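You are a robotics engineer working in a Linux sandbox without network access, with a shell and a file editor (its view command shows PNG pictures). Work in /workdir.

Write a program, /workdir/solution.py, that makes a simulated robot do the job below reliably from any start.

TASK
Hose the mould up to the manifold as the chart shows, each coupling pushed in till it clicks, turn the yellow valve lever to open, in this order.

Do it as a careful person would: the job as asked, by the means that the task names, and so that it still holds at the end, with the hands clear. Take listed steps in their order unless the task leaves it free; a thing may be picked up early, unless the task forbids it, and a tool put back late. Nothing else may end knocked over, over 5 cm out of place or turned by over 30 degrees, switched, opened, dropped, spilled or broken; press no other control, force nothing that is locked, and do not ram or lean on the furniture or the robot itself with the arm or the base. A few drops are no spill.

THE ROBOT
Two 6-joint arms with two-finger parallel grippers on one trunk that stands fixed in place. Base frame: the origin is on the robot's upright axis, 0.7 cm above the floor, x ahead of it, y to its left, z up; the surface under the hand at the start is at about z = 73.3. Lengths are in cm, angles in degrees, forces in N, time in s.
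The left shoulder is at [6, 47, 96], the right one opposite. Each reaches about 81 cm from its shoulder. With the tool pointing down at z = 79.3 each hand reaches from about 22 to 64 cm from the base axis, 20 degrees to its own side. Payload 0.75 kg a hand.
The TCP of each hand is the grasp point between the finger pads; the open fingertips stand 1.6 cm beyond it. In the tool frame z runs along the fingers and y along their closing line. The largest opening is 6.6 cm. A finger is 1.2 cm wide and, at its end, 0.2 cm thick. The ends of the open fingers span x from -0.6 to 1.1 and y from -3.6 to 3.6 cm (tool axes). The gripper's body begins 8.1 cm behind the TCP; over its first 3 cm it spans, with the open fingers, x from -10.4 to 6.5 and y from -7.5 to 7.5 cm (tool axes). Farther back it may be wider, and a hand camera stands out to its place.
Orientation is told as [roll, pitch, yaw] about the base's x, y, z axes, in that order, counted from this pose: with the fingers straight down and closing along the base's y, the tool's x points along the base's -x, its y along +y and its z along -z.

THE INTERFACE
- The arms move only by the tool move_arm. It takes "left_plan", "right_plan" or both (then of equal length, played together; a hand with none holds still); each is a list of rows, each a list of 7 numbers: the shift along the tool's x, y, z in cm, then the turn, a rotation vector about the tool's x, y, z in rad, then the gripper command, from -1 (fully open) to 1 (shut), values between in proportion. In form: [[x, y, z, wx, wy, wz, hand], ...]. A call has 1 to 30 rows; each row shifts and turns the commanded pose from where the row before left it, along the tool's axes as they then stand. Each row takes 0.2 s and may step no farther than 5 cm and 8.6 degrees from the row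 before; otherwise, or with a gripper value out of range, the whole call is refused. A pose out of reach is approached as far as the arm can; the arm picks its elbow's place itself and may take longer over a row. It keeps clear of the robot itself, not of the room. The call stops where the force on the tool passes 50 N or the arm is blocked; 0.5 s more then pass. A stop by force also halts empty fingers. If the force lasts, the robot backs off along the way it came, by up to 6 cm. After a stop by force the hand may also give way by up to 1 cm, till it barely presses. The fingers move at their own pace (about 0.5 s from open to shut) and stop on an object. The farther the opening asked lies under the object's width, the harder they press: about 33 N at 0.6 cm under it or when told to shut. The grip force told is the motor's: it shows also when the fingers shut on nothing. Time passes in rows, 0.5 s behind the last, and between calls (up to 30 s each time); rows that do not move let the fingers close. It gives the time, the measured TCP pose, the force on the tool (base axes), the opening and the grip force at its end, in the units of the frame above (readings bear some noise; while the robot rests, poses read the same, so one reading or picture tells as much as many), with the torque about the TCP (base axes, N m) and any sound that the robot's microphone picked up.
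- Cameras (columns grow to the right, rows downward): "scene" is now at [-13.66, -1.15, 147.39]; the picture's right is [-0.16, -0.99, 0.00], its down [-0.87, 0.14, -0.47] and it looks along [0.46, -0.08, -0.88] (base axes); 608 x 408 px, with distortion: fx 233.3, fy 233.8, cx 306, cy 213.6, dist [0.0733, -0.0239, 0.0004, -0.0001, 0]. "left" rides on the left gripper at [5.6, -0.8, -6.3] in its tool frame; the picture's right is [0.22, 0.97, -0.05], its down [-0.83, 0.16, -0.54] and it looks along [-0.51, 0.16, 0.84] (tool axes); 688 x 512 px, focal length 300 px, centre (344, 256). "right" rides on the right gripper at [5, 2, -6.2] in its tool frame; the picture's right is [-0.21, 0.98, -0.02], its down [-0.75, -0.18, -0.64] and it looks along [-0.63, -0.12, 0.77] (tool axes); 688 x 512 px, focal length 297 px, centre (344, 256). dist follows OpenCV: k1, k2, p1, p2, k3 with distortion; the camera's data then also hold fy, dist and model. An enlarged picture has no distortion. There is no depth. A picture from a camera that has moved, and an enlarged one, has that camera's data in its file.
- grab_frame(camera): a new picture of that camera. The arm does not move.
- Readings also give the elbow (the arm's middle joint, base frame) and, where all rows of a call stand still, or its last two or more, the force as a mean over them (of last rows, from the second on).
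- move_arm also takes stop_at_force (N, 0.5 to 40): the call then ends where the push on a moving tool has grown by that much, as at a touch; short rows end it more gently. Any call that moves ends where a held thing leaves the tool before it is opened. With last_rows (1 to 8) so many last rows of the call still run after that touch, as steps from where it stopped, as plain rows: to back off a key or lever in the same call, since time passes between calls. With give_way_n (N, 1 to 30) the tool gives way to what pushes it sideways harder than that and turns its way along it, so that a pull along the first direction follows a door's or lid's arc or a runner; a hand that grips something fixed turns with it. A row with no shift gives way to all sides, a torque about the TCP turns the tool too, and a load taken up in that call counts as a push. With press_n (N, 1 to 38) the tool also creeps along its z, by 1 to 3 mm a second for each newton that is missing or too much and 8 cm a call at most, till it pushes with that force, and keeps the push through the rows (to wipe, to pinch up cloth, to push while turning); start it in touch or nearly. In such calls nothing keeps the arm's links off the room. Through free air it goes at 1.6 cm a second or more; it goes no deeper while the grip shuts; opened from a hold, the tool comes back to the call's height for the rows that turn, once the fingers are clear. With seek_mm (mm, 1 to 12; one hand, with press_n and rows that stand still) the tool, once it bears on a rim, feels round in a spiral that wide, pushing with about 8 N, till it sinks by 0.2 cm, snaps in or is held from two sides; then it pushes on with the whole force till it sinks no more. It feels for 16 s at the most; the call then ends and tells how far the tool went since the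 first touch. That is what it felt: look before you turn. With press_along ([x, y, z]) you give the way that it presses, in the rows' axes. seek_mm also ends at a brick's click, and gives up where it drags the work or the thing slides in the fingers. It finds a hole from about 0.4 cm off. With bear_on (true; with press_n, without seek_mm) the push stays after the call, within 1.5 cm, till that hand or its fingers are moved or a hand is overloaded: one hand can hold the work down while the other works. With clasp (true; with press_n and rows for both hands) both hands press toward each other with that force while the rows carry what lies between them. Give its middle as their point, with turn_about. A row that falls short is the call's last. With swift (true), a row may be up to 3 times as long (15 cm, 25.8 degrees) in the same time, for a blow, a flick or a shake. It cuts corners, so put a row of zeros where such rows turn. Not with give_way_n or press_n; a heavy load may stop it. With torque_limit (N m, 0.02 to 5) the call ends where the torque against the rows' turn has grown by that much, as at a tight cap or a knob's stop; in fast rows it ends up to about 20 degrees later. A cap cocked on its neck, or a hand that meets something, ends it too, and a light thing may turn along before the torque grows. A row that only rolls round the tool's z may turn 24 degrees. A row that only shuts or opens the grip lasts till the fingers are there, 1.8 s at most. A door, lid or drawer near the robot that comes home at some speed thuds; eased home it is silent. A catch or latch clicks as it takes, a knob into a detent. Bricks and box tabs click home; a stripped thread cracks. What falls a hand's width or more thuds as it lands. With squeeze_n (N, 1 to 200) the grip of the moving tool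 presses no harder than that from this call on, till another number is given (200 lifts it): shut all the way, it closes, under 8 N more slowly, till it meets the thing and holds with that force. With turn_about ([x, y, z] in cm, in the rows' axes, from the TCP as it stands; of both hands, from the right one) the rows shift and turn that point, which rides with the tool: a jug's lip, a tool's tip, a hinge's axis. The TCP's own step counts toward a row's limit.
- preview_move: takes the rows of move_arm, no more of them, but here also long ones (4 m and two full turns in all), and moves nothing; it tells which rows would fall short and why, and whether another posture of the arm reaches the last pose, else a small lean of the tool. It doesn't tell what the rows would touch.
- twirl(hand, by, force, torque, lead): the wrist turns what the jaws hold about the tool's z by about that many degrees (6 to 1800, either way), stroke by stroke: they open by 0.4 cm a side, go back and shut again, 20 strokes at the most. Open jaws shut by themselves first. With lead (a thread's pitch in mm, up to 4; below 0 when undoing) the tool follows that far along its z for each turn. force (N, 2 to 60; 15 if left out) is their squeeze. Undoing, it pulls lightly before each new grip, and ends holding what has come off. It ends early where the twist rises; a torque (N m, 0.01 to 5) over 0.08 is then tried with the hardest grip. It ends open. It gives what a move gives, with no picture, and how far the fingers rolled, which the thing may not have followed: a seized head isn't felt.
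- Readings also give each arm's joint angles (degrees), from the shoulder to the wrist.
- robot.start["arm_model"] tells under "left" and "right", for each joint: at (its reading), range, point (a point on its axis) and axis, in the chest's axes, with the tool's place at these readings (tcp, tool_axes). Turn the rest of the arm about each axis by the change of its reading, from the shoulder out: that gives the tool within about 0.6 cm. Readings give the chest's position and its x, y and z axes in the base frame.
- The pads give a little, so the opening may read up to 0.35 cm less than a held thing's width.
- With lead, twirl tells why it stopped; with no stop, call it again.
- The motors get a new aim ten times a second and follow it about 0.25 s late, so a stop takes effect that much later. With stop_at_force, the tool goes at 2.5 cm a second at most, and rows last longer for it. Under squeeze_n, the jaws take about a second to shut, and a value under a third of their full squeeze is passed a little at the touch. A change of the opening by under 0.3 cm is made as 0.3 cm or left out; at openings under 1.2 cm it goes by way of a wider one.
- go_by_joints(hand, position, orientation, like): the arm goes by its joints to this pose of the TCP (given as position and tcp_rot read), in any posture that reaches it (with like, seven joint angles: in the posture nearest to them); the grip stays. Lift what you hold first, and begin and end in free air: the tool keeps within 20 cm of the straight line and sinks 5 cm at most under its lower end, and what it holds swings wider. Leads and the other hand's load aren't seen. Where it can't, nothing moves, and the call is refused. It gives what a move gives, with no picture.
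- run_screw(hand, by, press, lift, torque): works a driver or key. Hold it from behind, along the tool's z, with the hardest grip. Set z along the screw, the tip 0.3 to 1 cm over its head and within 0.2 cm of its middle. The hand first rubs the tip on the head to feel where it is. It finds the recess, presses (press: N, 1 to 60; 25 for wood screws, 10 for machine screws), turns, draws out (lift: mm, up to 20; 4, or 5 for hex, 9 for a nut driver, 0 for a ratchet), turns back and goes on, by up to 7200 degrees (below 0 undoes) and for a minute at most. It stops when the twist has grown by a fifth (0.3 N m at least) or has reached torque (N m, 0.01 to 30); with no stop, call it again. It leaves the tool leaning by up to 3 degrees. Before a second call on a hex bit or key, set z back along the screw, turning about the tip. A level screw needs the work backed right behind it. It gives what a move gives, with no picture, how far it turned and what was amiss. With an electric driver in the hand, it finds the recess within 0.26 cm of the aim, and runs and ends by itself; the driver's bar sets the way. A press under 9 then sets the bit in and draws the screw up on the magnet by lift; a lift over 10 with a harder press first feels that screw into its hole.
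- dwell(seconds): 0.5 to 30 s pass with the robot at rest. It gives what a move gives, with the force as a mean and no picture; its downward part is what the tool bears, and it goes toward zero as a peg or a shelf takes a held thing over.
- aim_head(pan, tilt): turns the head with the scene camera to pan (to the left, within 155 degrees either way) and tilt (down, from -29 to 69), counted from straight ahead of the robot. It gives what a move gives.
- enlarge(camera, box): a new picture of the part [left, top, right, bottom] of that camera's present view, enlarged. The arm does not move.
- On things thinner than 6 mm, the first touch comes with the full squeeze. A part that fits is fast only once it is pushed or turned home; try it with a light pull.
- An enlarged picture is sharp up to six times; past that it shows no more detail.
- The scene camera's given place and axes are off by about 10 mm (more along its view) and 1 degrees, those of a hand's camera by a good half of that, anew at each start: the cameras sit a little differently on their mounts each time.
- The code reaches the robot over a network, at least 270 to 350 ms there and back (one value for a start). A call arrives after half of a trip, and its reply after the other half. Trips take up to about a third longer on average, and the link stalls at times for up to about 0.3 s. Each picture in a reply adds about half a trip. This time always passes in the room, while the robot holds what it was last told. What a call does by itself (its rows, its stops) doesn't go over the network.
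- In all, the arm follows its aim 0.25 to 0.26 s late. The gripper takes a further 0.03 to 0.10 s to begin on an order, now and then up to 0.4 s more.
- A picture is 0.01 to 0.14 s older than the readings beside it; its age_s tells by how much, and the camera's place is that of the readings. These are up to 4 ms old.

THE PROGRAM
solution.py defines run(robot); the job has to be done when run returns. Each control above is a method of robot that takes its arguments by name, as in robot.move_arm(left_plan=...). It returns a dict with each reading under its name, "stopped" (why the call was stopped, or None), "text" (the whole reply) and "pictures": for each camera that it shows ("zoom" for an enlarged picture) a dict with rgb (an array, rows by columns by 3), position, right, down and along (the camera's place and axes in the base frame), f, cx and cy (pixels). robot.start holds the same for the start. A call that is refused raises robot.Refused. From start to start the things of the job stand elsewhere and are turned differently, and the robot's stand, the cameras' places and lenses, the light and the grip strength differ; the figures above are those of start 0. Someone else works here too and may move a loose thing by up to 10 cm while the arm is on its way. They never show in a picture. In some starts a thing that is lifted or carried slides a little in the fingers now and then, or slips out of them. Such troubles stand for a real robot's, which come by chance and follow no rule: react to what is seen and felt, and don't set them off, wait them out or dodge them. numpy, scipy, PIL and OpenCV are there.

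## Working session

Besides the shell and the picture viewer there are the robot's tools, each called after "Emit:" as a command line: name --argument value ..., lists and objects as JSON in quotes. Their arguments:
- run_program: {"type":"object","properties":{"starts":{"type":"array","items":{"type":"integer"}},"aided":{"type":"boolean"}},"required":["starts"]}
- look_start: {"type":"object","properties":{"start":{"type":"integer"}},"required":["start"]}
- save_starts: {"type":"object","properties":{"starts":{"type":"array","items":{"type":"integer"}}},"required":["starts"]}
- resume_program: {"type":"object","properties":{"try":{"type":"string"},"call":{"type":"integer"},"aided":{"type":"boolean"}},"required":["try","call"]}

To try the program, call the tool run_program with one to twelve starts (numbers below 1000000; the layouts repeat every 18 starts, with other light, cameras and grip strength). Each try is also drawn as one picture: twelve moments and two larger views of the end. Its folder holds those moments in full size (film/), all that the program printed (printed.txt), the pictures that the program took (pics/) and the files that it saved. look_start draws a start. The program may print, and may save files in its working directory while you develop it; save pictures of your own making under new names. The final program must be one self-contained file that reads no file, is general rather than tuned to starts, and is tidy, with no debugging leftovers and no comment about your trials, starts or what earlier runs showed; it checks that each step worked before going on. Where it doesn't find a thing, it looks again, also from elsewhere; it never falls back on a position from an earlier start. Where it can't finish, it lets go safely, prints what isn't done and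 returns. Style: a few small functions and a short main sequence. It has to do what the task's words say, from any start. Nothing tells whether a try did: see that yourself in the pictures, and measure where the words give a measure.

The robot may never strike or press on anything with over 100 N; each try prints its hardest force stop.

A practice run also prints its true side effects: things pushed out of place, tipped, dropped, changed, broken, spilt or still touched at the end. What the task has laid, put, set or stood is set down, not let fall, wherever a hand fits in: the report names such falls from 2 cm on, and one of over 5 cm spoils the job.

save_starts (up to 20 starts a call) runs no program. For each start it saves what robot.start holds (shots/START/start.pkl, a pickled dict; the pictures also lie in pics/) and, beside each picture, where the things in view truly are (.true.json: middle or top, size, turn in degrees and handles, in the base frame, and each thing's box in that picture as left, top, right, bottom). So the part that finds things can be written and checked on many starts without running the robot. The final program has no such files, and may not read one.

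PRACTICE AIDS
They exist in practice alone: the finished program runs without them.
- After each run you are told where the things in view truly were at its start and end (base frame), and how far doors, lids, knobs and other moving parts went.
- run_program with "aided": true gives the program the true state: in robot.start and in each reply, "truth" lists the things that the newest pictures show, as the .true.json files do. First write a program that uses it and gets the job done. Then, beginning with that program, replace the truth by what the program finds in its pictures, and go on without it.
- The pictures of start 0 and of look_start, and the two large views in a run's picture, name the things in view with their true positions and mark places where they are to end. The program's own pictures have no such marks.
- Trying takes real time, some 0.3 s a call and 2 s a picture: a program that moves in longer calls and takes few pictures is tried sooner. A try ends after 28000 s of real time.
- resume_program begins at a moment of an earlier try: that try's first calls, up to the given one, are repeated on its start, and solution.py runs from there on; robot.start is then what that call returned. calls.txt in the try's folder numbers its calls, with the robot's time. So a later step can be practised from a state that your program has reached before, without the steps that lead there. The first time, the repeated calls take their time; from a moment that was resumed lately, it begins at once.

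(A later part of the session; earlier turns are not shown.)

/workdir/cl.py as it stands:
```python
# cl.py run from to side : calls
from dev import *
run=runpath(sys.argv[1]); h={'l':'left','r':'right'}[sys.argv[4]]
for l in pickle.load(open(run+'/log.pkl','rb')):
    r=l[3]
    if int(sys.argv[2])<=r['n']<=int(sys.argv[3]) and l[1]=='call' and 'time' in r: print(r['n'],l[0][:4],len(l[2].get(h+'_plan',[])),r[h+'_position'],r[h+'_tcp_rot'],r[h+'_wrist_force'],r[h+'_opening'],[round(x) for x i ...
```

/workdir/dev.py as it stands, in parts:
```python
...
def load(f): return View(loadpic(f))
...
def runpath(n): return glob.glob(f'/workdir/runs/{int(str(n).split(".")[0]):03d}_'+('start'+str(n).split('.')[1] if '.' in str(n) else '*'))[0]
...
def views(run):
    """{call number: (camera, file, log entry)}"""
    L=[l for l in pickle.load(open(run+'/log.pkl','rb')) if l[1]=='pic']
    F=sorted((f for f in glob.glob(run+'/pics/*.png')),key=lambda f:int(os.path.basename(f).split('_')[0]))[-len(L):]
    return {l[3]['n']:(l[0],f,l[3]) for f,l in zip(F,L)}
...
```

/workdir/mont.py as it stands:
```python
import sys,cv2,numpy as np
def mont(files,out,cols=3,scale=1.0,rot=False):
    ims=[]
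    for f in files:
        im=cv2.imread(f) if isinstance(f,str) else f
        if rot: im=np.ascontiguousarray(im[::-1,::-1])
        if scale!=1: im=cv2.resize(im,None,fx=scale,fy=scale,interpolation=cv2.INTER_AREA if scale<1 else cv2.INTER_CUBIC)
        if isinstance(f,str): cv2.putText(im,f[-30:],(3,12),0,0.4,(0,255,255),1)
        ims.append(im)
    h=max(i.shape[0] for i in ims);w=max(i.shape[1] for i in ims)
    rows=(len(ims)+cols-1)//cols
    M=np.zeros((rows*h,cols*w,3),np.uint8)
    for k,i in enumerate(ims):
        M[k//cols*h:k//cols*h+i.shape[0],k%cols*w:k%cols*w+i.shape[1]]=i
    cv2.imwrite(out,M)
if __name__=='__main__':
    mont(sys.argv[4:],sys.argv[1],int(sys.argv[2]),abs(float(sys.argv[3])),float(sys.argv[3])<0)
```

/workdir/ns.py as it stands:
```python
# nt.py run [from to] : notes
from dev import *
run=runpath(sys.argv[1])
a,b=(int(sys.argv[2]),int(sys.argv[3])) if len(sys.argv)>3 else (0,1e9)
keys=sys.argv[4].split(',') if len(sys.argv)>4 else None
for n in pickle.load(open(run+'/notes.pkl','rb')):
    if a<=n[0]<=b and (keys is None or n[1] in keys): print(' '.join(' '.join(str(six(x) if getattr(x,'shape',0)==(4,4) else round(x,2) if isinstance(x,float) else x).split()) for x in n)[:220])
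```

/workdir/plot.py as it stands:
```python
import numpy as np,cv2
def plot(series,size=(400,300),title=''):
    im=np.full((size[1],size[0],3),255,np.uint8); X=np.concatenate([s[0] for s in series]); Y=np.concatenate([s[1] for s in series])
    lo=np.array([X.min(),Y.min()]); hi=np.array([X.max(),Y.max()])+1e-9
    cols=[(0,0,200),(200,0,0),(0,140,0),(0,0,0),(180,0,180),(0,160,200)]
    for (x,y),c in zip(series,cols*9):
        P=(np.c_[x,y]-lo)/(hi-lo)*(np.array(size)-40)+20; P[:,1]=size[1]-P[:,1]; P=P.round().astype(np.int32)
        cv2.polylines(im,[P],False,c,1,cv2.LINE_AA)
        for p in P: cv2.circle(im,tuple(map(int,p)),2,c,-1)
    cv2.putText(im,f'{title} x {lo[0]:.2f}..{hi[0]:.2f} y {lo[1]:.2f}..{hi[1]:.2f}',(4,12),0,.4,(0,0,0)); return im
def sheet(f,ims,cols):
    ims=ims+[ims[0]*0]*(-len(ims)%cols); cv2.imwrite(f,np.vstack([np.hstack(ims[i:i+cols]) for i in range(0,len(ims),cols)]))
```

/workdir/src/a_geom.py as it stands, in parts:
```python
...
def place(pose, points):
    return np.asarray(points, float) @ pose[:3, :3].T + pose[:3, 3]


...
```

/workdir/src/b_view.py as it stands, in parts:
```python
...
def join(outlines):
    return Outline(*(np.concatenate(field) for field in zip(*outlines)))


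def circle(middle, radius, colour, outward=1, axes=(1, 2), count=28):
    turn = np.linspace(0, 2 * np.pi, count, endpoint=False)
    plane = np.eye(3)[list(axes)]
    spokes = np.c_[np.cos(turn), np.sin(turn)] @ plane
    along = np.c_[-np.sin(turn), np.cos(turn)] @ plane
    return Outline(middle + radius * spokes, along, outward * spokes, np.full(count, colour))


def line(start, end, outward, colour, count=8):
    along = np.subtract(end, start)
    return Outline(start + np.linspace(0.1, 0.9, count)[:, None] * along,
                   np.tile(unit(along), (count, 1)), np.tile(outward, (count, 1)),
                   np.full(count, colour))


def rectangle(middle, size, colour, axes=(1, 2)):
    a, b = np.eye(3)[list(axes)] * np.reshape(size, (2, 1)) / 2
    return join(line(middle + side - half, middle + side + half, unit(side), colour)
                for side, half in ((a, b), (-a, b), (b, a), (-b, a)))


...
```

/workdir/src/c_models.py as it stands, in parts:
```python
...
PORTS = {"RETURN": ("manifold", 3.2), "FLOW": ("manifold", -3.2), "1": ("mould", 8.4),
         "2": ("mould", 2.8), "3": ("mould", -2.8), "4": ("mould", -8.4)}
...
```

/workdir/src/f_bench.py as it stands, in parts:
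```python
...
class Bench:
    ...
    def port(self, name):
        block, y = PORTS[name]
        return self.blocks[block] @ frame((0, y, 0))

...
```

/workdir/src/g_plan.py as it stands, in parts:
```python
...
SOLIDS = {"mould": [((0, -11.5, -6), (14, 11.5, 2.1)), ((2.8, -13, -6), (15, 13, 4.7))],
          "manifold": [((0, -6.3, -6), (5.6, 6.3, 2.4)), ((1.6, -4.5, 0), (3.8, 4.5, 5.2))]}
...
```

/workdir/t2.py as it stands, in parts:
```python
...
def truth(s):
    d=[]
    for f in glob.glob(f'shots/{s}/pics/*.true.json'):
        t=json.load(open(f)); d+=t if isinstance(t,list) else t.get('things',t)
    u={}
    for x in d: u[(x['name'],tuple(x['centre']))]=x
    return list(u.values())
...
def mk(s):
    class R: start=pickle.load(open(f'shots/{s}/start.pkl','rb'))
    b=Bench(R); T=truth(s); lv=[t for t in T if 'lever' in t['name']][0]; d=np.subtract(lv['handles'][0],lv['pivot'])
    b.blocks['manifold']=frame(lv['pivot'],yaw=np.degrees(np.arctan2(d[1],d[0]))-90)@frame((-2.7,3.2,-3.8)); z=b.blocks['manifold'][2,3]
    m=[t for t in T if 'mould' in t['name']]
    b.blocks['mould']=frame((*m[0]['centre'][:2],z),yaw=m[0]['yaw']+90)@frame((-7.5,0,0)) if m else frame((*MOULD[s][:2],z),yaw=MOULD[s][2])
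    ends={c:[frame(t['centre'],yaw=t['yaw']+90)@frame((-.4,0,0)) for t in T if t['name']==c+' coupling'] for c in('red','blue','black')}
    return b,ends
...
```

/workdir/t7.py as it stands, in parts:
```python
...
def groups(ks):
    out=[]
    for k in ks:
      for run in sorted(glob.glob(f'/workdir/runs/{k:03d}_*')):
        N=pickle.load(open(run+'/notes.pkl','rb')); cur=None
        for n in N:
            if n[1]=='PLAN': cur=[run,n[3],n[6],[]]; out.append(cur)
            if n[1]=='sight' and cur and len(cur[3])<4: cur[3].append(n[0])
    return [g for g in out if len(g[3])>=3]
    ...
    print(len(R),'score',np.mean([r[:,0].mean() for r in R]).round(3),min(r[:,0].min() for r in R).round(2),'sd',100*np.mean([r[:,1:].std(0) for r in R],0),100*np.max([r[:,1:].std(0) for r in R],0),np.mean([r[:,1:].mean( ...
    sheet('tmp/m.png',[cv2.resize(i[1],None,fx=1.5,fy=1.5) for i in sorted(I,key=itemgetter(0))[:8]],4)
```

```bash
cd /workdir && python su.py 16; ls runs/016_start4
```

```text
016_start0
46 shift black 2 right t28 dn1 [-0.02 -0.06 -0.03]
65 RETURN left 0.23 t28 dn1 [ 0.06 0.03 -0.11] g[-0.5 -0.68 27.93] h84 runs3/1 [ 0.59 0. -0.03] F24[1.31 0.01 0. ] STOP
97 shift blue FLOW right t22 dn1 [0.2 0.06 0.02]
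118 FLOW left 0.72 t16 dn1 [ 0.08 0.07 -0.19] g[-0.49 -0.63 15.26] h62 runs3/1 [ 0.49 -0.05 -0.06] F40[ 1.38 -0.04 -0.05] STOP
154 1 right 0.83 t16 dn1 [-0.03 -0.02 -0.06] g[-0.38 -0.77 14.81] h50 runs3/1 [ 0.74 -0.04 -0.08] F20[ 1.31 0.02 -0.07]
185 shift red 4 right t22 dn1 [-0.01 0.02 0. ]
204 shift red 4 right t22 dn1 [-0.15 -0.35 -0.08]
223 2 right 0.92 t16 dn1 [ 0.13 -0.48 -0.18] g[-0.74 -0.66 15.51] h83 runs3/1 [ 0.68 -0.06 -0.05] F24[ 1.34 -0.02 -0.07]
254 shift red 4 right t22 dn1 [-0.18 -0.23 -0.06]
273 shift red 4 right t28 dn1 [0.07 0.05 0.08]
292 3 right 0.97 t16 dn1 [-0.06 0.02 0.05] g[-0.45 -0.89 15.62] h69 runs3/1 [ 0.7 -0.07 -0.09] F28[ 1.47 -0.02 -0.13]
324 4 right 0.97 t16 dn1 [-0.02 -0.11 -0.01] g[-0.33 -0.87 13.32] h66 runs5/1 [ 0.66 -0.03 -0.07] F28[ 1.39 -0.01 -0.06]
016_start11
46 shift black 2 left t16 dn1 [0.01 0.13 0.01]
65 shift black 2 left t22 dn1 [-0.21 0.14 0.06]
84 RETURN left 0.99 t16 dn1 [ 0.03 0.09 -0.01] g[-0.57 -0.78 14.53] h65 runs3/1 [ 0.54 0.02 -0.13] F28[ 1.41 0.04 -0.02] STOP
116 shift red 4 right t22 dn1 [ 0.02 -0.12 -0.03]
135 ? t0 FAIL ng the coupling to a free spot
139 shift blue FLOW right t22 dn3 [ 0.25 -0.07 -0.1 ]
163 FLOW left 0.76 t16 dn3 [ 0.67 -0.17 -0.16] op3.26 FAIL blue coupling was not gripped
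182 shift blue FLOW right t22 dn2 [-0.24 -0.49 0.06]
204 FLOW left 0.30 t4 dn3 [-0.08 -0.25 0.56] op3.26 FAIL blue coupling was not gripped
223 FLOW left 0.30 t4 dn1 [-0.03 -0.24 0.2 ] g[ -0.49 -0.88 -10.2 ] h39 runs22/10 [ 0.09 0.38 -0.15][ 0.05 0.41 -0.09] FAIL ing does not go into port FLOW
300 ? t0 FAIL ng the coupling to a free spot
304 ? t0 FAIL ng the coupling to a free spot
308 1 right 0.09 t28 STOP FAIL the right arm was stopped
321 shift blue 1 left t28 dn1 [-0.05 0.36 -0. ]
340 1 right 0.92 t16 dn1 [-0.09 -0.06 0.12] g[-0.4 -0.87 14.83] h86 runs3/1 [ 0.74 -0. -0.06] F24[ 1.39 0. -0.06]
371 2 right -1.00 t4 FAIL ng the coupling to a free spot
394 2 right -1.00 t4 FAIL ng the coupling to a free spot
417 2 right -1.00 t4 FAIL ng the coupling to a free spot
439 2 right -1.00 t4 FAIL ng the coupling to a free spot
461 3 right -1.00 t4 FAIL ng the coupling to a free spot
484 3 right -1.00 t4 FAIL ng the coupling to a free spot
507 3 right -1.00 t4 FAIL ng the coupling to a free spot
016_start13
016_start2
44 RETURN left 0.64 t16 dn3 [-0.13 -0.03 0.47] op3.38 FAIL e red coupling was not gripped
63 RETURN left 0.64 t16 dn2 [0.2 0.16 0.37] g[-0.86 -1.2 16.06] h94 runs3/1 [ 0.71 0.01 -0.11] F20[ 1.33 -0.03 -0.15]
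97 FLOW right 0.58 t10 dn1 [ 0.06 -0.08 0.1 ] g[-0.54 -0.97 6.7 ] h34 runs5/2 [ 0.22 0.12 -0.22][ 0.55 -0.02 -0.18] F20[ 1.44 -0.11 -0.25]
133 1 right 1.00 t16 dn1 [ 0.06 -0.06 -0.12] g[-0.56 -0.8 14.93] h34 runs3/1 [ 0.49 -0.06 -0.07] F24[ 1.42 -0.12 -0.14]
165 shift black 2 left t28 dn1 [ 0.02 -0.27 0.2 ]
187 2 right 1.00 t16 dn1 [-0.19 -0.03 0.08] g[-0.33 -0.78 15.39] h65 runs3/1 [ 0.54 -0.06 -0.12] F24[ 1.48 -0.15 -0.15]
221 3 right 0.35 t28 dn1 [-0.03 0.07 0.09] g[-0.46 -0.83 23.61] h53 runs3/1 [ 0.36 0.03 -0.16] F20[ 1.52 -0.15 -0.15]
252 4 right 0.94 t16 dn1 [ 0.09 -0.03 0.03] g[-0.54 -0.84 15.73] h39 runs3/1 [ 0.52 -0.05 -0.16] F32[ 1.31 -0.12 -0.19]
016_start4
46 shift black 2 right t28 dn1 [0.22 0.07 0.18]
65 shift black 2 right t22 dn1 [ 0.01 -0.17 0.02]
84 RETURN right 0.37 t16 dn1 [-0.09 -0.05 0.05] g[-0.32 -0.85 14.73] h32 runs3/1 [ 0.62 0.14 -0.24] F20[ 1.53 -0.01 -0.08] STOP
114 FLOW right 0.63 t16 dn1 [-0.01 0.04 -0. ] g[-0.36 -0.77 14.29] h68 runs3/1 [ 0.65 0.03 -0.09] F16[ 1.31 -0. -0.12]
144 1 right 1.00 t16 dn1 [-0.1 0.04 -0.04] g[-0.3 -0.86 12.52] h77 runs3/1 [ 0.72 -0.03 -0.1 ] F20[ 1.35 -0.04 -0.06]
175 shift red 4 right t22 dn1 [-0.14 -0.35 -0.08]
194 shift red 4 right t22 dn1 [ 0.03 -0.09 -0.08]
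213 2 right 0.94 t16 dn3 [0.05 1.01 1.79] op3.18 FAIL black coupling was not gripped
258 2 right 0.94 t16 dn3 [-0.58 0.99 1.24] op3.39 STOP FAIL black coupling was not gripped
305 2 right 0.57 t28 STOP FAIL the right arm was stopped
335 2 right 0.94 t16 dn1 [0.1 0.05 0.07] g[-0.58 -0.85 15.43] h122 runs3/1 [ 0.71 -0.02 -0.07] F20[ 1.44 -0.03 -0.07]
393 shift red 4 right t22 FAIL pling is not where it was seen
405 shift red 4 right t22 dn1 [ 0.09 -0.03 -0.11]
425 3 right 0.88 t16 dn2 [-2.49 -0.76 0.83] STOP FAIL the right arm was stopped
443 3 right -1.10 t28 FAIL ng the coupling to a free spot
471 3 right -1.19 t28 FAIL ng the coupling to a free spot
499 4 right 0.85 t10 dn1 [-0.03 -0.5 -0.26] g[-0.39 -0.69 6.43] h115 runs3/1 [ 0.54 -0.03 -0.28] F24[ 1.46 -0.05 -0.09]
016_start6
40 shift black 2 left t28 dn1 [-0.05 0.01 0.08]
59 RETURN left 1.00 t16 dn1 [-0.1 0.33 -0.06] g[-0.3 -0.8 13.97] h65 runs3/1 [ 0.44 0.02 -0.12] F20[ 1.29 0.07 -0.09]
90 FLOW right 0.40 t16 dn1 [-0.13 -0.3 -0.09] g[-0.24 -0.75 14.91] h60 runs3/1 [ 0.65 0.11 -0.13] F20[ 1.41 0.09 -0.11] STOP
122 1 right 1.00 t16 dn1 [-0.01 -0.2 0.06] g[-0.58 -0.83 12.09] h103 runs5/2 [ 0.21 -0.14 -0.26][ 0.67 -0.02 -0.1 ] F24[ 1.46 0.03 -0.06]
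160 2 right 0.88 t16 dn1 [-0.03 -0.04 0.06] g[-0.48 -0.77 15.88] h129 runs3/1 [ 0.47 -0.06 -0.1 ] F20[ 1.37 -0. -0.06]
194 3 right 0.67 t16 dn1 [-0.06 0.04 -0.03] g[-0.44 -0.83 15.08] h116 runs3/1 [ 0.53 -0.11 -0.09] F20[ 1.42 -0.05 -0.05]
225 4 right 0.42 t16 dn1 [-0.02 -0.05 0.02] STOP FAIL the right arm was stopped
244 4 right -2.25 t28 FAIL ng the coupling to a free spot
249 4 right -2.19 t28 FAIL ng the coupling to a free spot
253 4 right -2.15 t28 FAIL ng the coupling to a free spot
calls.txt
film
film.png
log.pkl
notes.pkl
notes.txt
pics
printed.txt
solution.py
state114.pkl
state144.pkl
state175.pkl
state194.pkl
state213.pkl
state258.pkl
state305.pkl
state335.pkl
state393.pkl
state405.pkl
state425.pkl
state443.pkl
state46.pkl
state471.pkl
state499.pkl
state531.pkl
state533.pkl
state65.pkl
state84.pkl
```

```bash
cd /workdir && cat > st.py <<'E'
# st.py run cols scale [from to] : the head's view before each step
from dev import *
from plot import sheet
run=runpath(sys.argv[1]); V=views(run); s=float(sys.argv[3]); ims=[]
N=pickle.load(open(run+'/notes.pkl','rb'))
S=[n[0] for n in N if n[1]=='SNAP']
lo,hi=(int(sys.argv[4]),int(sys.argv[5])) if len(sys.argv)>5 else (0,1e9)
for a,b in zip(S,S[1:]+[1e9]):
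    ks=[k for k in V if a<k<=b and V[k][0]=='scene' and json.load(open(V[k][1][:-4]+'.json'))['f']<1100]
    if not ks or not lo<=a<=hi: continue
    n=min(ks); im=cv2.imread(V[n][1])
    im=cv2.resize((255*(im/255)**.85).astype(np.uint8),(int(608*s),int(408*s)),interpolation=cv2.INTER_AREA)
    t=' '.join(f'{x[1][0]}:{x[2][:3]}>{x[3][:3]},{str(x[4])[0]}' if x[1]!='FAILED' else 'FAIL' for x in N if a<x[0]<=b and x[1] in('PLAN','SHIFT','FAILED'))
    cv2.putText(im,f'{n} {t}',(3,im.shape[0]-5),0,.45,(0,255,255),1); ims.append(im)
sheet('tmp/m.png',ims,int(sys.argv[2]))
E
rm -f tmp/m.png; python st.py 16.4 4 0.75 0 470
```

```text
(no output)
```

View /workdir/tmp/m.png

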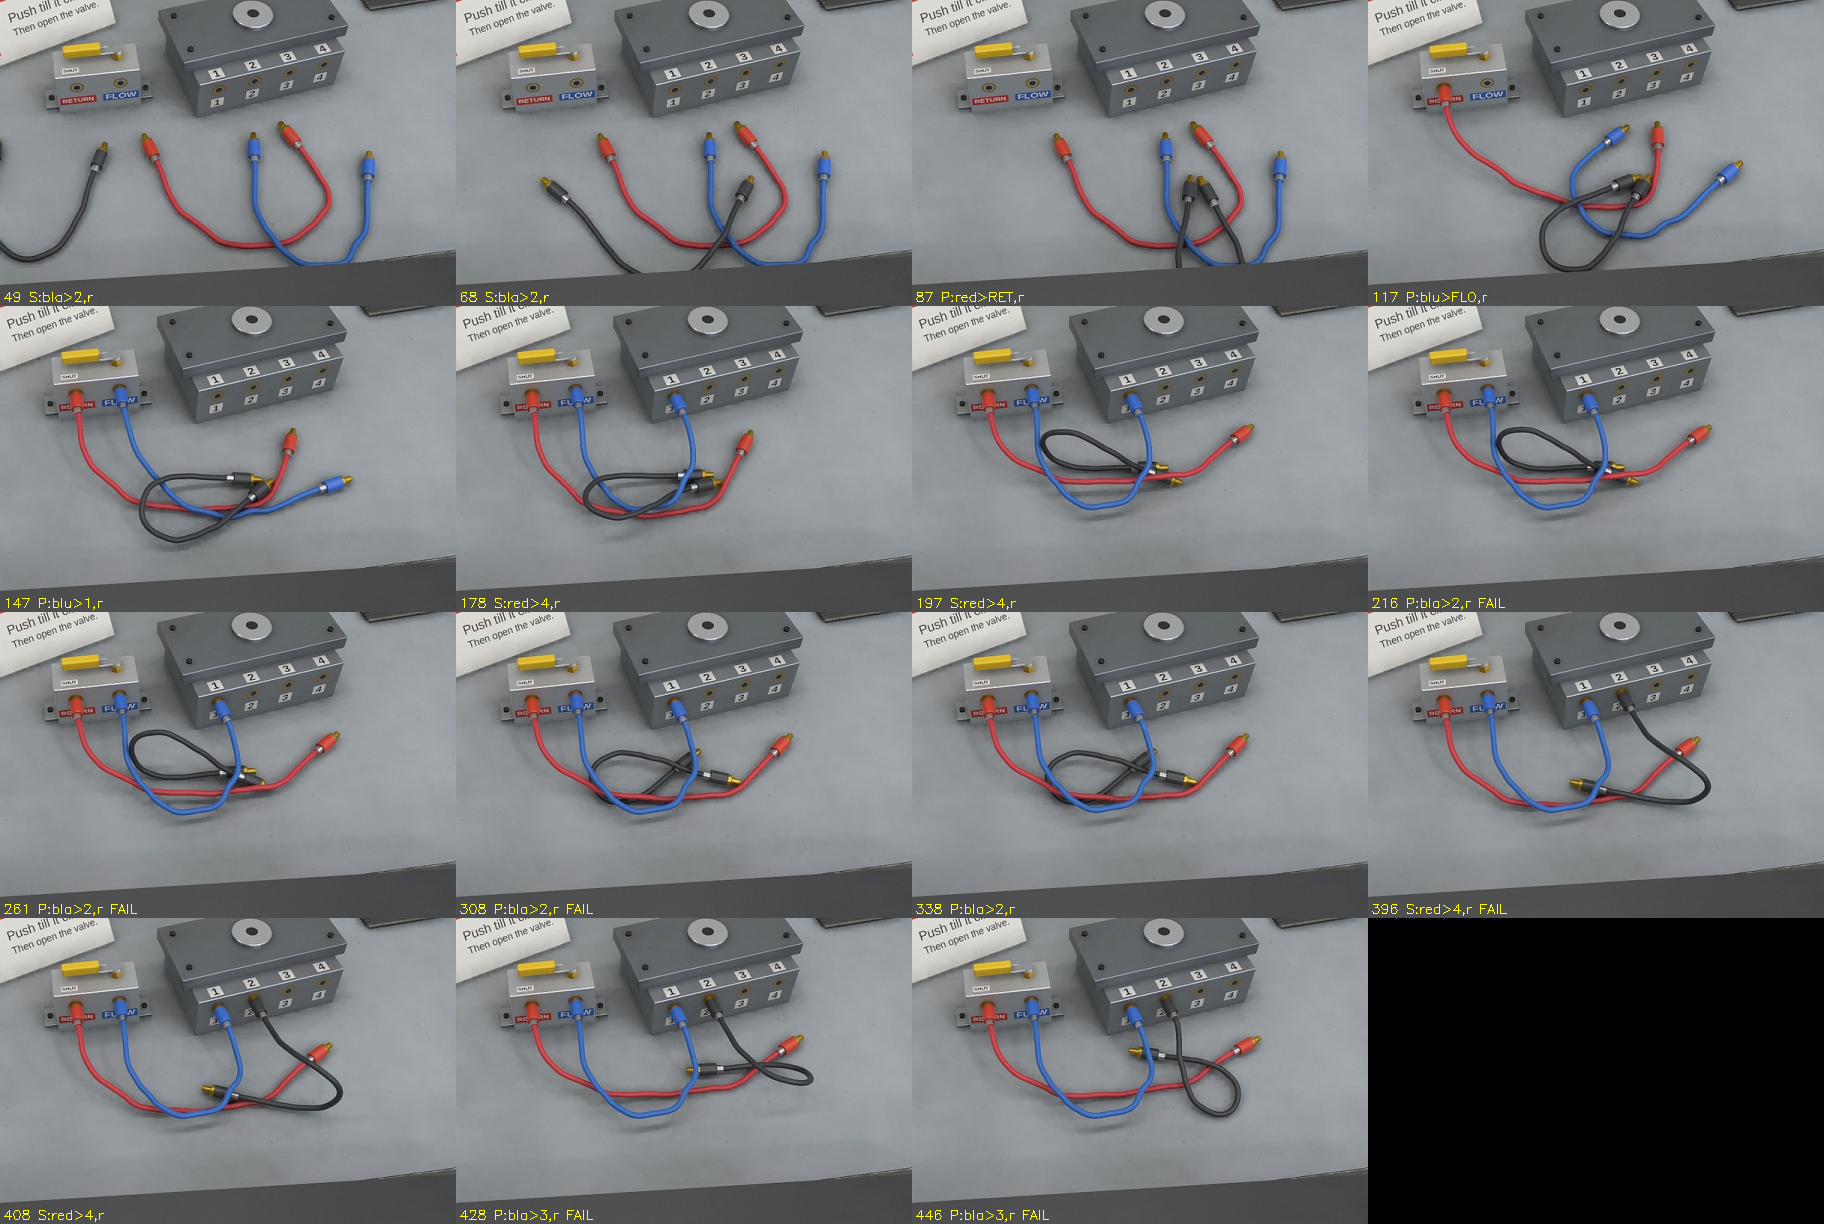

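```bash
cd /workdir && rm -f tmp/m.png; python st.py 16.11 4 0.7 0 380
```

```text
(no output)
```

View /workdir/tmp/m.png

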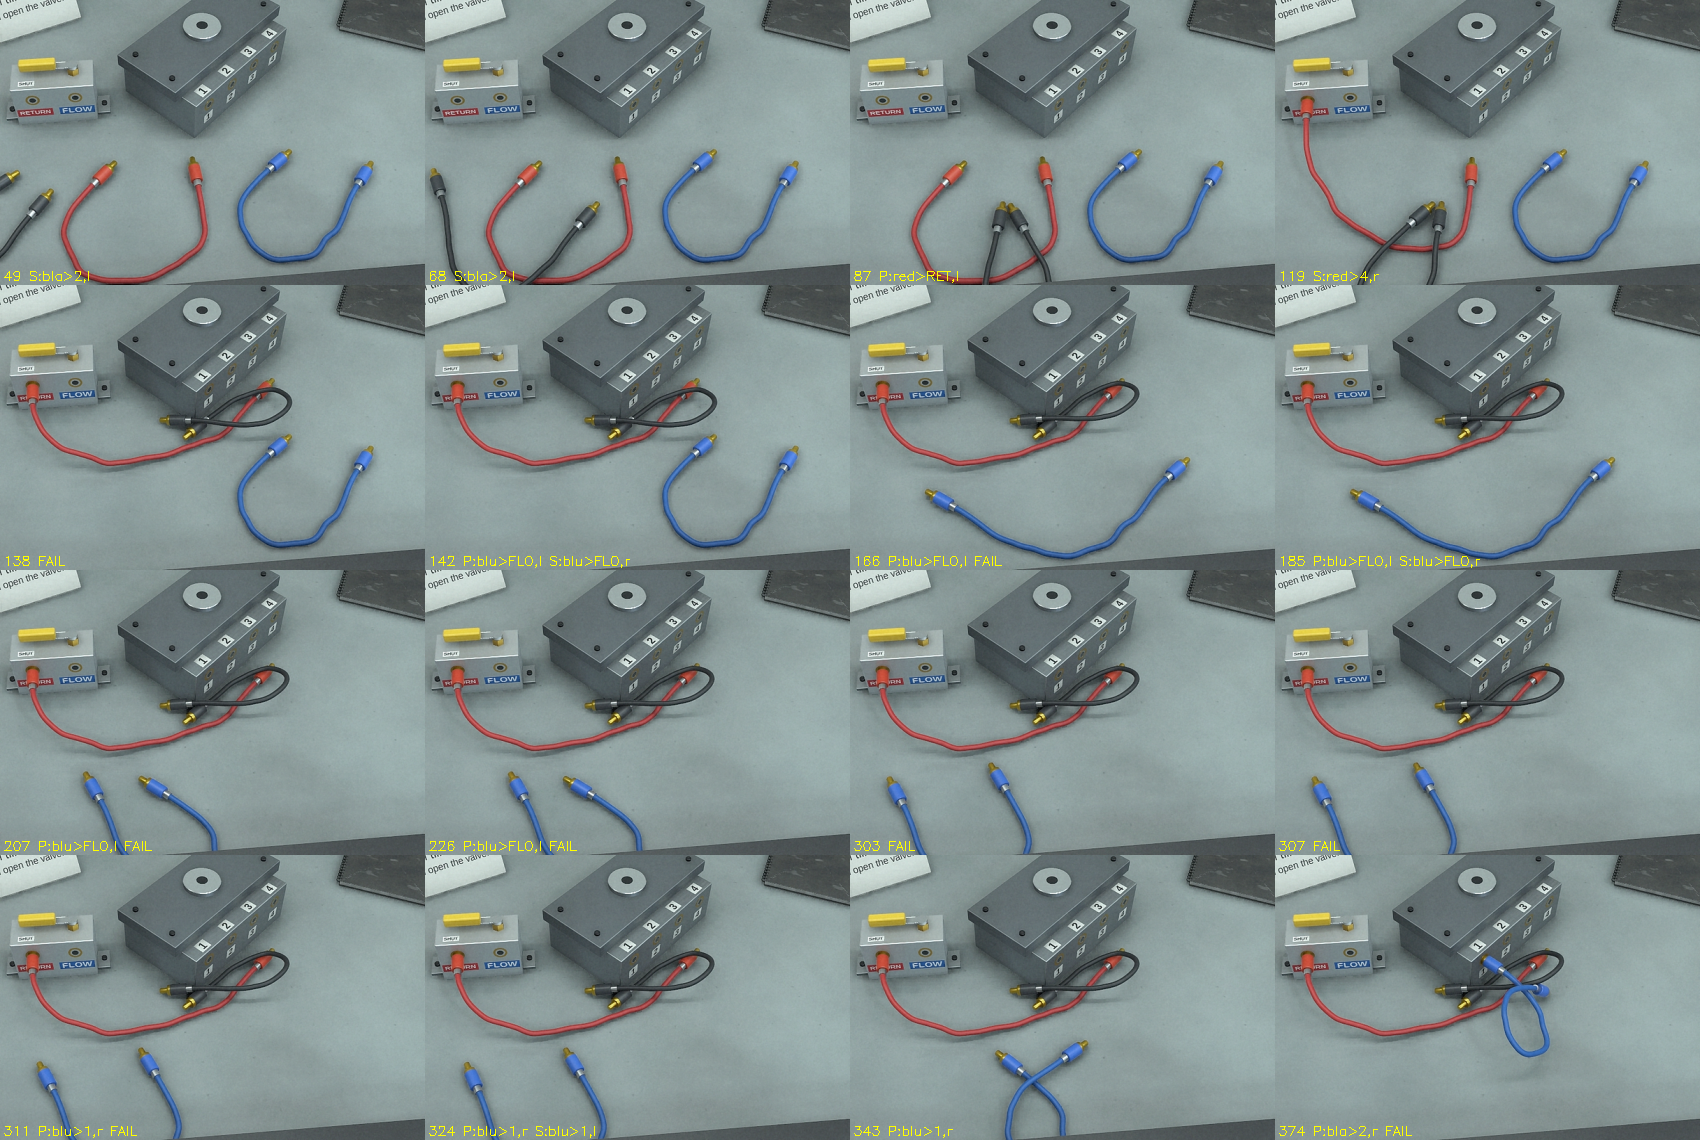

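```bash
cd /workdir && cat t5.py plot.py | head -60; ls shots/0/pics; python - <<'E'
import json
t=json.load(open('/workdir/shots/8/pics/000_scene.true.json'))
print(t if isinstance(t,dict) else [ (x['name'],x['centre']) for x in t])
E
```

```text
from t2 import *
from plot import sheet
S=4.3
def P(p): return (int((32-p[1])*S),int((74-p[0])*S))
def topview(b,E,title=''):
    im=np.full((int(54*S),int(80*S),3),235,np.uint8)
    for n in SOLIDS:
        lo,hi=SOLIDS[n][0]; c=place(b.blocks[n],[(lo[0],lo[1],0),(hi[0],lo[1],0),(hi[0],hi[1],0),(lo[0],hi[1],0)])
        cv2.fillPoly(im,[np.array([P(p) for p in c])],(150,150,150))
    C={'red':(0,0,220),'blue':(220,60,0),'black':(0,0,0)}
    for n,c in zip(PORTS,['red','blue','blue','black','black','red']): cv2.line(im,P(b.port(n)[:3,3]),P(place(b.port(n),(-5,0,0))),C[c],1,cv2.LINE_AA)
    for c in E:
        for e in E[c]: cv2.arrowedLine(im,P(place(e,(-3,0,0))),P(place(e,(3,0,0))),C[c],3,cv2.LINE_AA,0,.3)
    for a in b.arms: cv2.circle(im,P(a.shoulder),int(60*S),(0,160,0),1,cv2.LINE_AA)
    cv2.putText(im,title,(3,14),0,.5,(0,0,0),1); cv2.rectangle(im,(0,0),im.shape[1::-1],(0,0,0)); return im
if __name__=='__main__':
    sheet('tmp/m.png',[topview(*mk(s),str(s)) for s in range(18)],4)
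import numpy as np,cv2
def plot(series,size=(400,300),title=''):
    im=np.full((size[1],size[0],3),255,np.uint8); X=np.concatenate([s[0] for s in series]); Y=np.concatenate([s[1] for s in series])
    lo=np.array([X.min(),Y.min()]); hi=np.array([X.max(),Y.max()])+1e-9
    cols=[(0,0,200),(200,0,0),(0,140,0),(0,0,0),(180,0,180),(0,160,200)]
    for (x,y),c in zip(series,cols*9):
        P=(np.c_[x,y]-lo)/(hi-lo)*(np.array(size)-40)+20; P[:,1]=size[1]-P[:,1]; P=P.round().astype(np.int32)
        cv2.polylines(im,[P],False,c,1,cv2.LINE_AA)
        for p in P: cv2.circle(im,tuple(map(int,p)),2,c,-1)
    cv2.putText(im,f'{title} x {lo[0]:.2f}..{hi[0]:.2f} y {lo[1]:.2f}..{hi[1]:.2f}',(4,12),0,.4,(0,0,0)); return im
def sheet(f,ims,cols):
    ims=ims+[ims[0]*0]*(-len(ims)%cols); cv2.imwrite(f,np.vstack([np.hstack(ims[i:i+cols]) for i in range(0,len(ims),cols)]))
000_left.json
000_left.png
000_left.true.json
000_right.json
000_right.png
000_right.true.json
000_scene.json
000_scene.png
000_scene.true.json
{'time_s': 0.0, 'things': [{'name': 'black hose', 'centre': [31.4, 28.9, 73.9], 'corners': [[39.6, 35.7, 74.2], [27.0, 32.2, 73.7], [26.3, 25.4, 73.7], [39.0, 22.9, 74.2]], 'top_z': 74.2, 'box': [126, 208, 181, 264]}, {'name': 'black coupling', 'centre': [41.8, 36.4, 74.2], 'size': [1.8, 1.8, 5.2], 'yaw': -73.0, 'tilt': 90, 'foot_top_z': [73.3, 75.1], 'box': [121, 200, 131, 216]}, {'name': 'black coupling', 'centre': [41.4, 22.7, 74.2], 'size': [1.8, 1.8, 5.2], 'yaw': -97.0, 'tilt': 90, 'foot_top_z': [73.3, 75.1], 'box': [176, 192, 184, 210]}, {'name': 'red hose', 'centre': [28.5, -4.4, 73.8], 'corners': [[40.0, -10.6, 74.2], [33.5, 8.8, 74.2], [22.7, 0.4, 73.7], [30.3, -14.0, 73.7]], 'top_z': 74.2, 'box': [233, 183, 323, 248]}, {'name': 'red coupling', 'centre': [35.8, 9.4, 74.2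], 'size': [1.8, 1.8, 5.2], 'yaw': -75.0, 'tilt': 90, 'foot_top_z': [73.3, 75.1], 'box': [226, 201, 237, 218]}, {'name': 'red coupling', 'centre': [41.9, -9.1, 74.2], 'size': [1.8, 1.8, 5.2], 'yaw': -53.0, 'tilt': 90, 'foot_top_z': [73.3, 75.1], 'box': [287, 174, 303, 186]}, {'name': 'blue hose', 'centre': [36.2, -35.0, 73.8], 'corners': [[47.7, -39.8, 74.2], [40.2, -25.3, 74.2], [29.8, -33.6, 73.7], [34.3, -40.8, 73.7]], 'top_z': 74.2, 'box': [350, 149, 408, 201]}, {'name': 'blue coupling', 'centre': [42.5, -24.7, 74.2], 'size': [1.8, 1.8, 5.2], 'yaw': -73.0, 'tilt': 90, 'foot_top_z': [73.3, 75.2], 'box': [340, 162, 352, 177]}, {'name': 'blue coupling', 'centre': [50.1, -39.6, 74.2], 'size': [1.8, 1.8, 5.2], 'yaw': -85.0, 'tilt': 90, 'foot_top_z': [73.3, 75.1], 'box': [381, 137, 390, 151]}, {'name': 'yellow valve lever', 'centre': [52.5, 13.2, 83.3], 'handles': [[52.4, 14.1, 83.4]], 'moves': 'turns', 'axis': [0.0, 0.0, -1.0], 'pivot': [53.0, 8.7, 82.6], 'now': 0.0, 'shut_open': [0.0, 90.0], 'box': [192, 138, 226, 149]}, {'name': 'steel mould', 'centre': [59.8, -13.0, 78.6], 'size': [26.0, 15.0, 10.6], 'yaw': -145.0, 'tilt': 0, 'foot_top_z': [73.3, 83.9], 'box': [252, 83, 344, 167]}]}
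```

```bash
cd /workdir && cat > t5.py <<'E'
from t2 import *
from plot import sheet
S=4.0
def P(p): return (int((42-p[1])*S),int((76-p[0])*S))
C={'red':(0,0,220),'blue':(220,60,0),'black':(0,0,0)}
def topview(b,E,title='',hoses=()):
    im=np.full((int(58*S),int(92*S),3),235,np.uint8)
    for n in SOLIDS:
        lo,hi=SOLIDS[n][0]; c=place(b.blocks[n],[(lo[0],lo[1],0),(hi[0],lo[1],0),(hi[0],hi[1],0),(lo[0],hi[1],0)])
        cv2.fillPoly(im,[np.array([P(p) for p in c])],(150,150,150))
    for n,c in zip(PORTS,['red','blue','blue','black','black','red']): cv2.line(im,P(b.port(n)[:3,3]),P(place(b.port(n),(-5,0,0))),C[c],1,cv2.LINE_AA)
    for c in E:
        for e in E[c]: cv2.arrowedLine(im,P(place(e,(-3,0,0))),P(place(e,(3,0,0))),C[c],3,cv2.LINE_AA,0,.3)
    for h in hoses:
        p=np.array(h['corners']); i=np.argsort(p[:,0]); a,bb=sorted(i[2:],key=lambda k:p[k,1]); c,d=sorted(i[:2],key=lambda k:p[k,1])
        cv2.polylines(im,[np.array([P(p[k]) for k in(a,c,d,bb)])],False,C[h['name'].split()[0]],1,cv2.LINE_AA)
    for a in b.arms: cv2.circle(im,P(a.shoulder),int(60*S),(0,160,0),1,cv2.LINE_AA)
    cv2.putText(im,title,(3,14),0,.5,(0,0,0),1); cv2.rectangle(im,(0,0),im.shape[1::-1],(0,0,0)); return im
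if __name__=='__main__':
    sheet('tmp/m.png',[topview(*mk(s),str(s),[t for t in truth(s) if t['name'].endswith(' hose')]) for s in range(18)],5)
E
rm -f tmp/m.png; python t5.py
```

```text
(no output)
```

View /workdir/tmp/m.png

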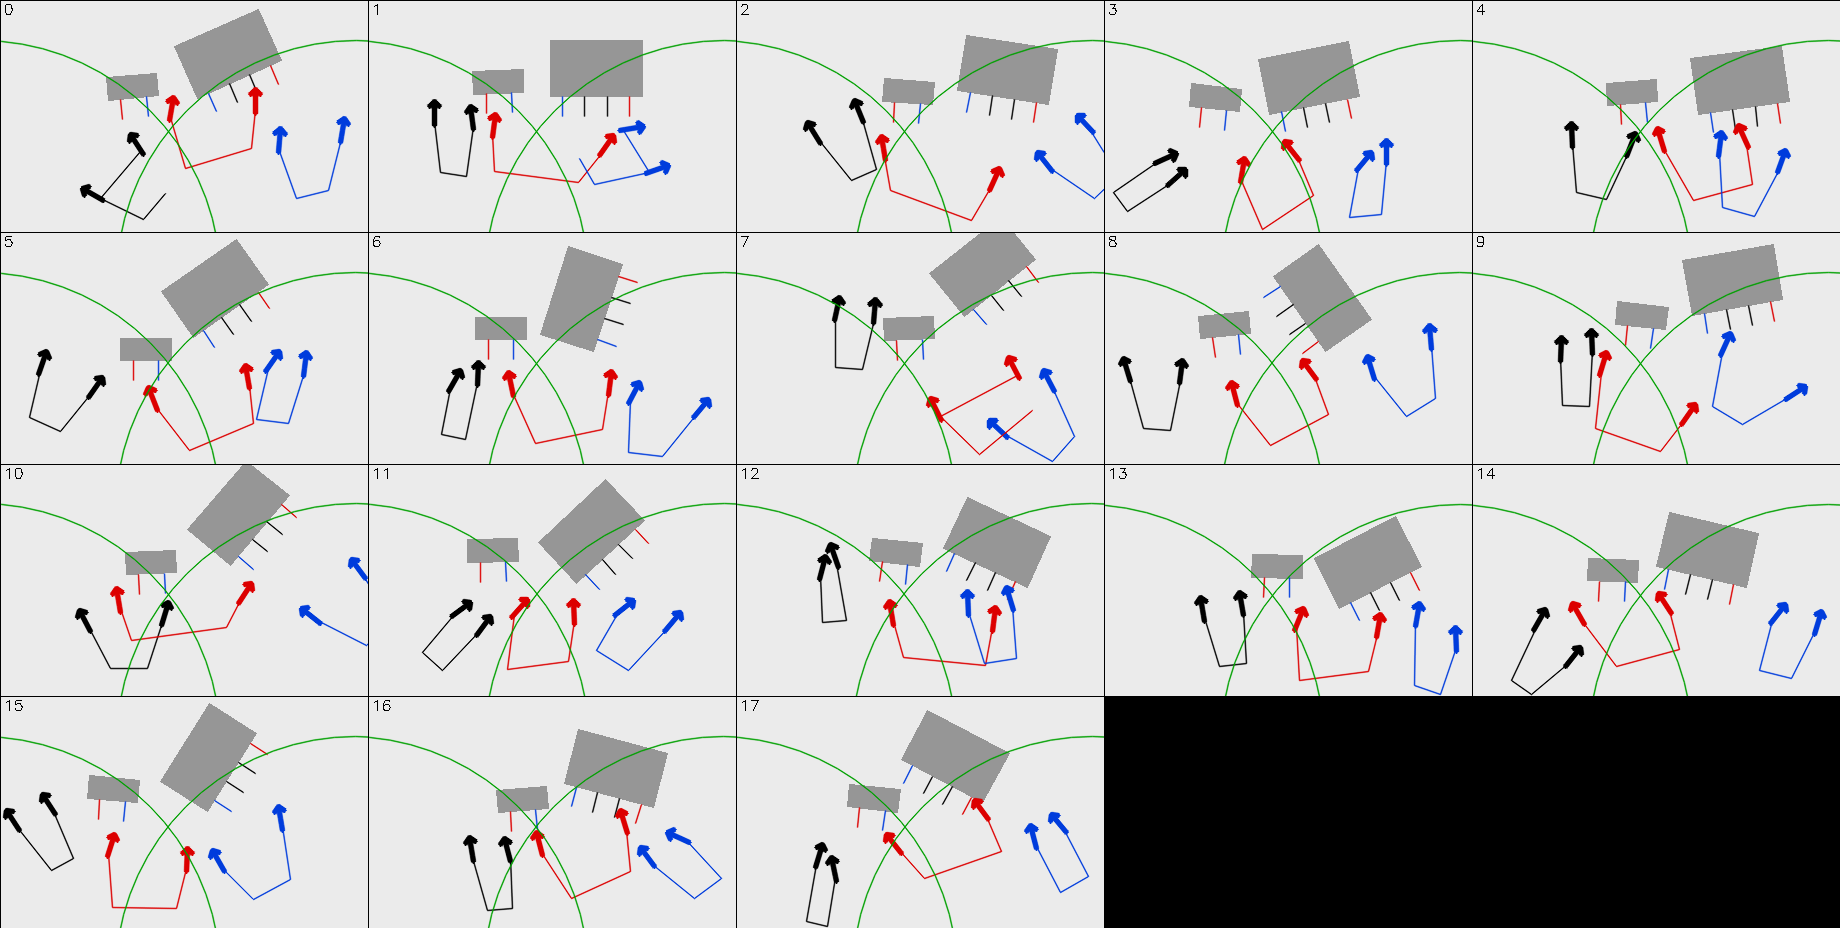

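```bash
cd /workdir && rm -f tmp/m.png; python st.py 16.6 3 0.9 0 250; python ns.py 16.6 225 246 | cut -c1-200; python cl.py 16.6 236 244 r
```

```text
225 home right [ 27.31 -52.02 107.75 0.2 0.5 0.4 ] None
225 SNAP
226 block manifold [ 0.21 0.06 -0.1 -0.02 0.01 0.16] 0.38
226 in RETURN 0.53 [ 1.21 -0.01 -0. 0. 0.02 0.42]
226 in FLOW 0.58 [ 1.27 0.02 -0. 0. 0.07 1.79]
227 block mould [ 0.07 -0.03 0.11 -0.05 0.04 -0.24] 0.42
227 in 1 0.82 [ 1.28 0.03 0. -0. -0.05 0.23]
227 in 2 0.93 [ 1.11 0.04 0.02 -0. -0.37 1.36]
227 in 3 0.95 [ 1.2 0.02 0.01 0. -0.17 -0.41]
227 in 4 0.0 [ 1.26 0. -0. -0. 0. -0. ]
229 ends red [ 40.8 -25.89 74.28 0.11 3.38 -68.32] ([47.4, 11.9, 79.6], 1.0, 92) ([40.9, -26.0, 74.9], -70.0, 90)
229 PLAN red 4 right 0.42 [-0.4 0. -0.85 0. 16. 0. ]
231 refit 0.92
231 pick [ 40.24 -25.75 74.61 0.04 1.46 -69.94]
233 refit 0.92
233 pick [ 40.23 -25.6 74.86 0.04 1.7 -69.92]
235 refit 0.91
237 down [ 40.23 -25.59 74.83 0.04 1.61 -70.11] [-0.02 -0.05 0.02 0. -0. 0. ] [1.2, 1.6, 4.6]
238 opening 1.67
240 STOP ['stopped in row 9 (right hand): the force on the tool passed its limit at 59 N (the readings are from after the stop); the commanded pose is now the measured one']
244 home right [ 27.24 -52.01 107.74 0.1 0.2 0.2 ] None
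244 FAILED the right arm was stopped
244 SNAP
245 block manifold [ 0.2 0.06 -0.09 -0.02 0. 0.18] 0.38
245 in RETURN 0.55 [ 1.31 -0.01 -0. 0. 0.03 1.11]
245 in FLOW 0.58 [ 1.26 0.02 -0. 0. 0.07 1.73]
246 block mould [ 0.07 -0.03 0.11 -0.05 0.03 -0.25] 0.36
246 in 1 0.53 [ 1.27 0.04 0.01 0. -0.14 -0.35]
246 in 2 0.95 [ 1.12 0.04 0.02 -0. -0.34 1.37]
246 in 3 0.89 [ 1.15 0.12 0.03 0.01 -0.73 -1.11]
246 in 4 0.0 [ 1.26 -0. -0. -0. 0. -0. ]
236 move 1 [40.5, -24.99, 78.53] [1.7, -13.1, -74.3] [2.8, 1.4, 4.3] 3.25 [39, 30, 0, 104, -16, 51, 124] 
237 move 6 [40.55, -25.5, 75.89] [1.6, -13.1, -74.1] [1.2, 1.6, 4.6] 3.25 [38, 34, 0, 104, -18, 47, 125] 
238 move 1 [40.58, -25.53, 75.89] [1.7, -13.2, -74.2] [0.3, 0.0, 3.9] 1.67 [38, 34, 0, 104, -18, 47, 125] 
239 move 30 [57.93, -25.24, 82.88] [-8.9, -20.0, 45.7] [-18.1, 6.1, 1.3] 1.77 [23, 37, 0, 83, -1, 38, -20] 
240 move 10 [61.87, -21.87, 82.19] [-20.0, -18.9, 72.7] [-2.9, -0.2, 7.7] 2.26 [24, 44, 0, 72, 0, 36, -45] stopped in row 9 (right hand): the force on the tool passed 
241 move 6 [60.78, -21.94, 82.61] [-20.7, -19.9, 75.0] [9.7, 10.6, 3.6] 2.2 [24, 42, 0, 77, 2, 33, -49] 
242 move 1 [61.49, -24.27, 82.35] [-21.1, -18.5, 74.4] [7.2, 3.9, 1.4] 3.29 [22, 42, 0, 77, 2, 33, -50] 
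243 move 11 [59.65, -25.0, 94.89] [-20.7, -17.3, 76.1] [2.9, 0.1, -7.0] 3.29 [22, 29, 0, 74, 1, 51, -52] 
244 go_b 0 [27.24, -52.01, 107.74] [0.1, 0.2, 0.2] [7.3, -0.5, 4.4] 3.29 [-13, -26, 0, 112, 0, 94, -14] 
```

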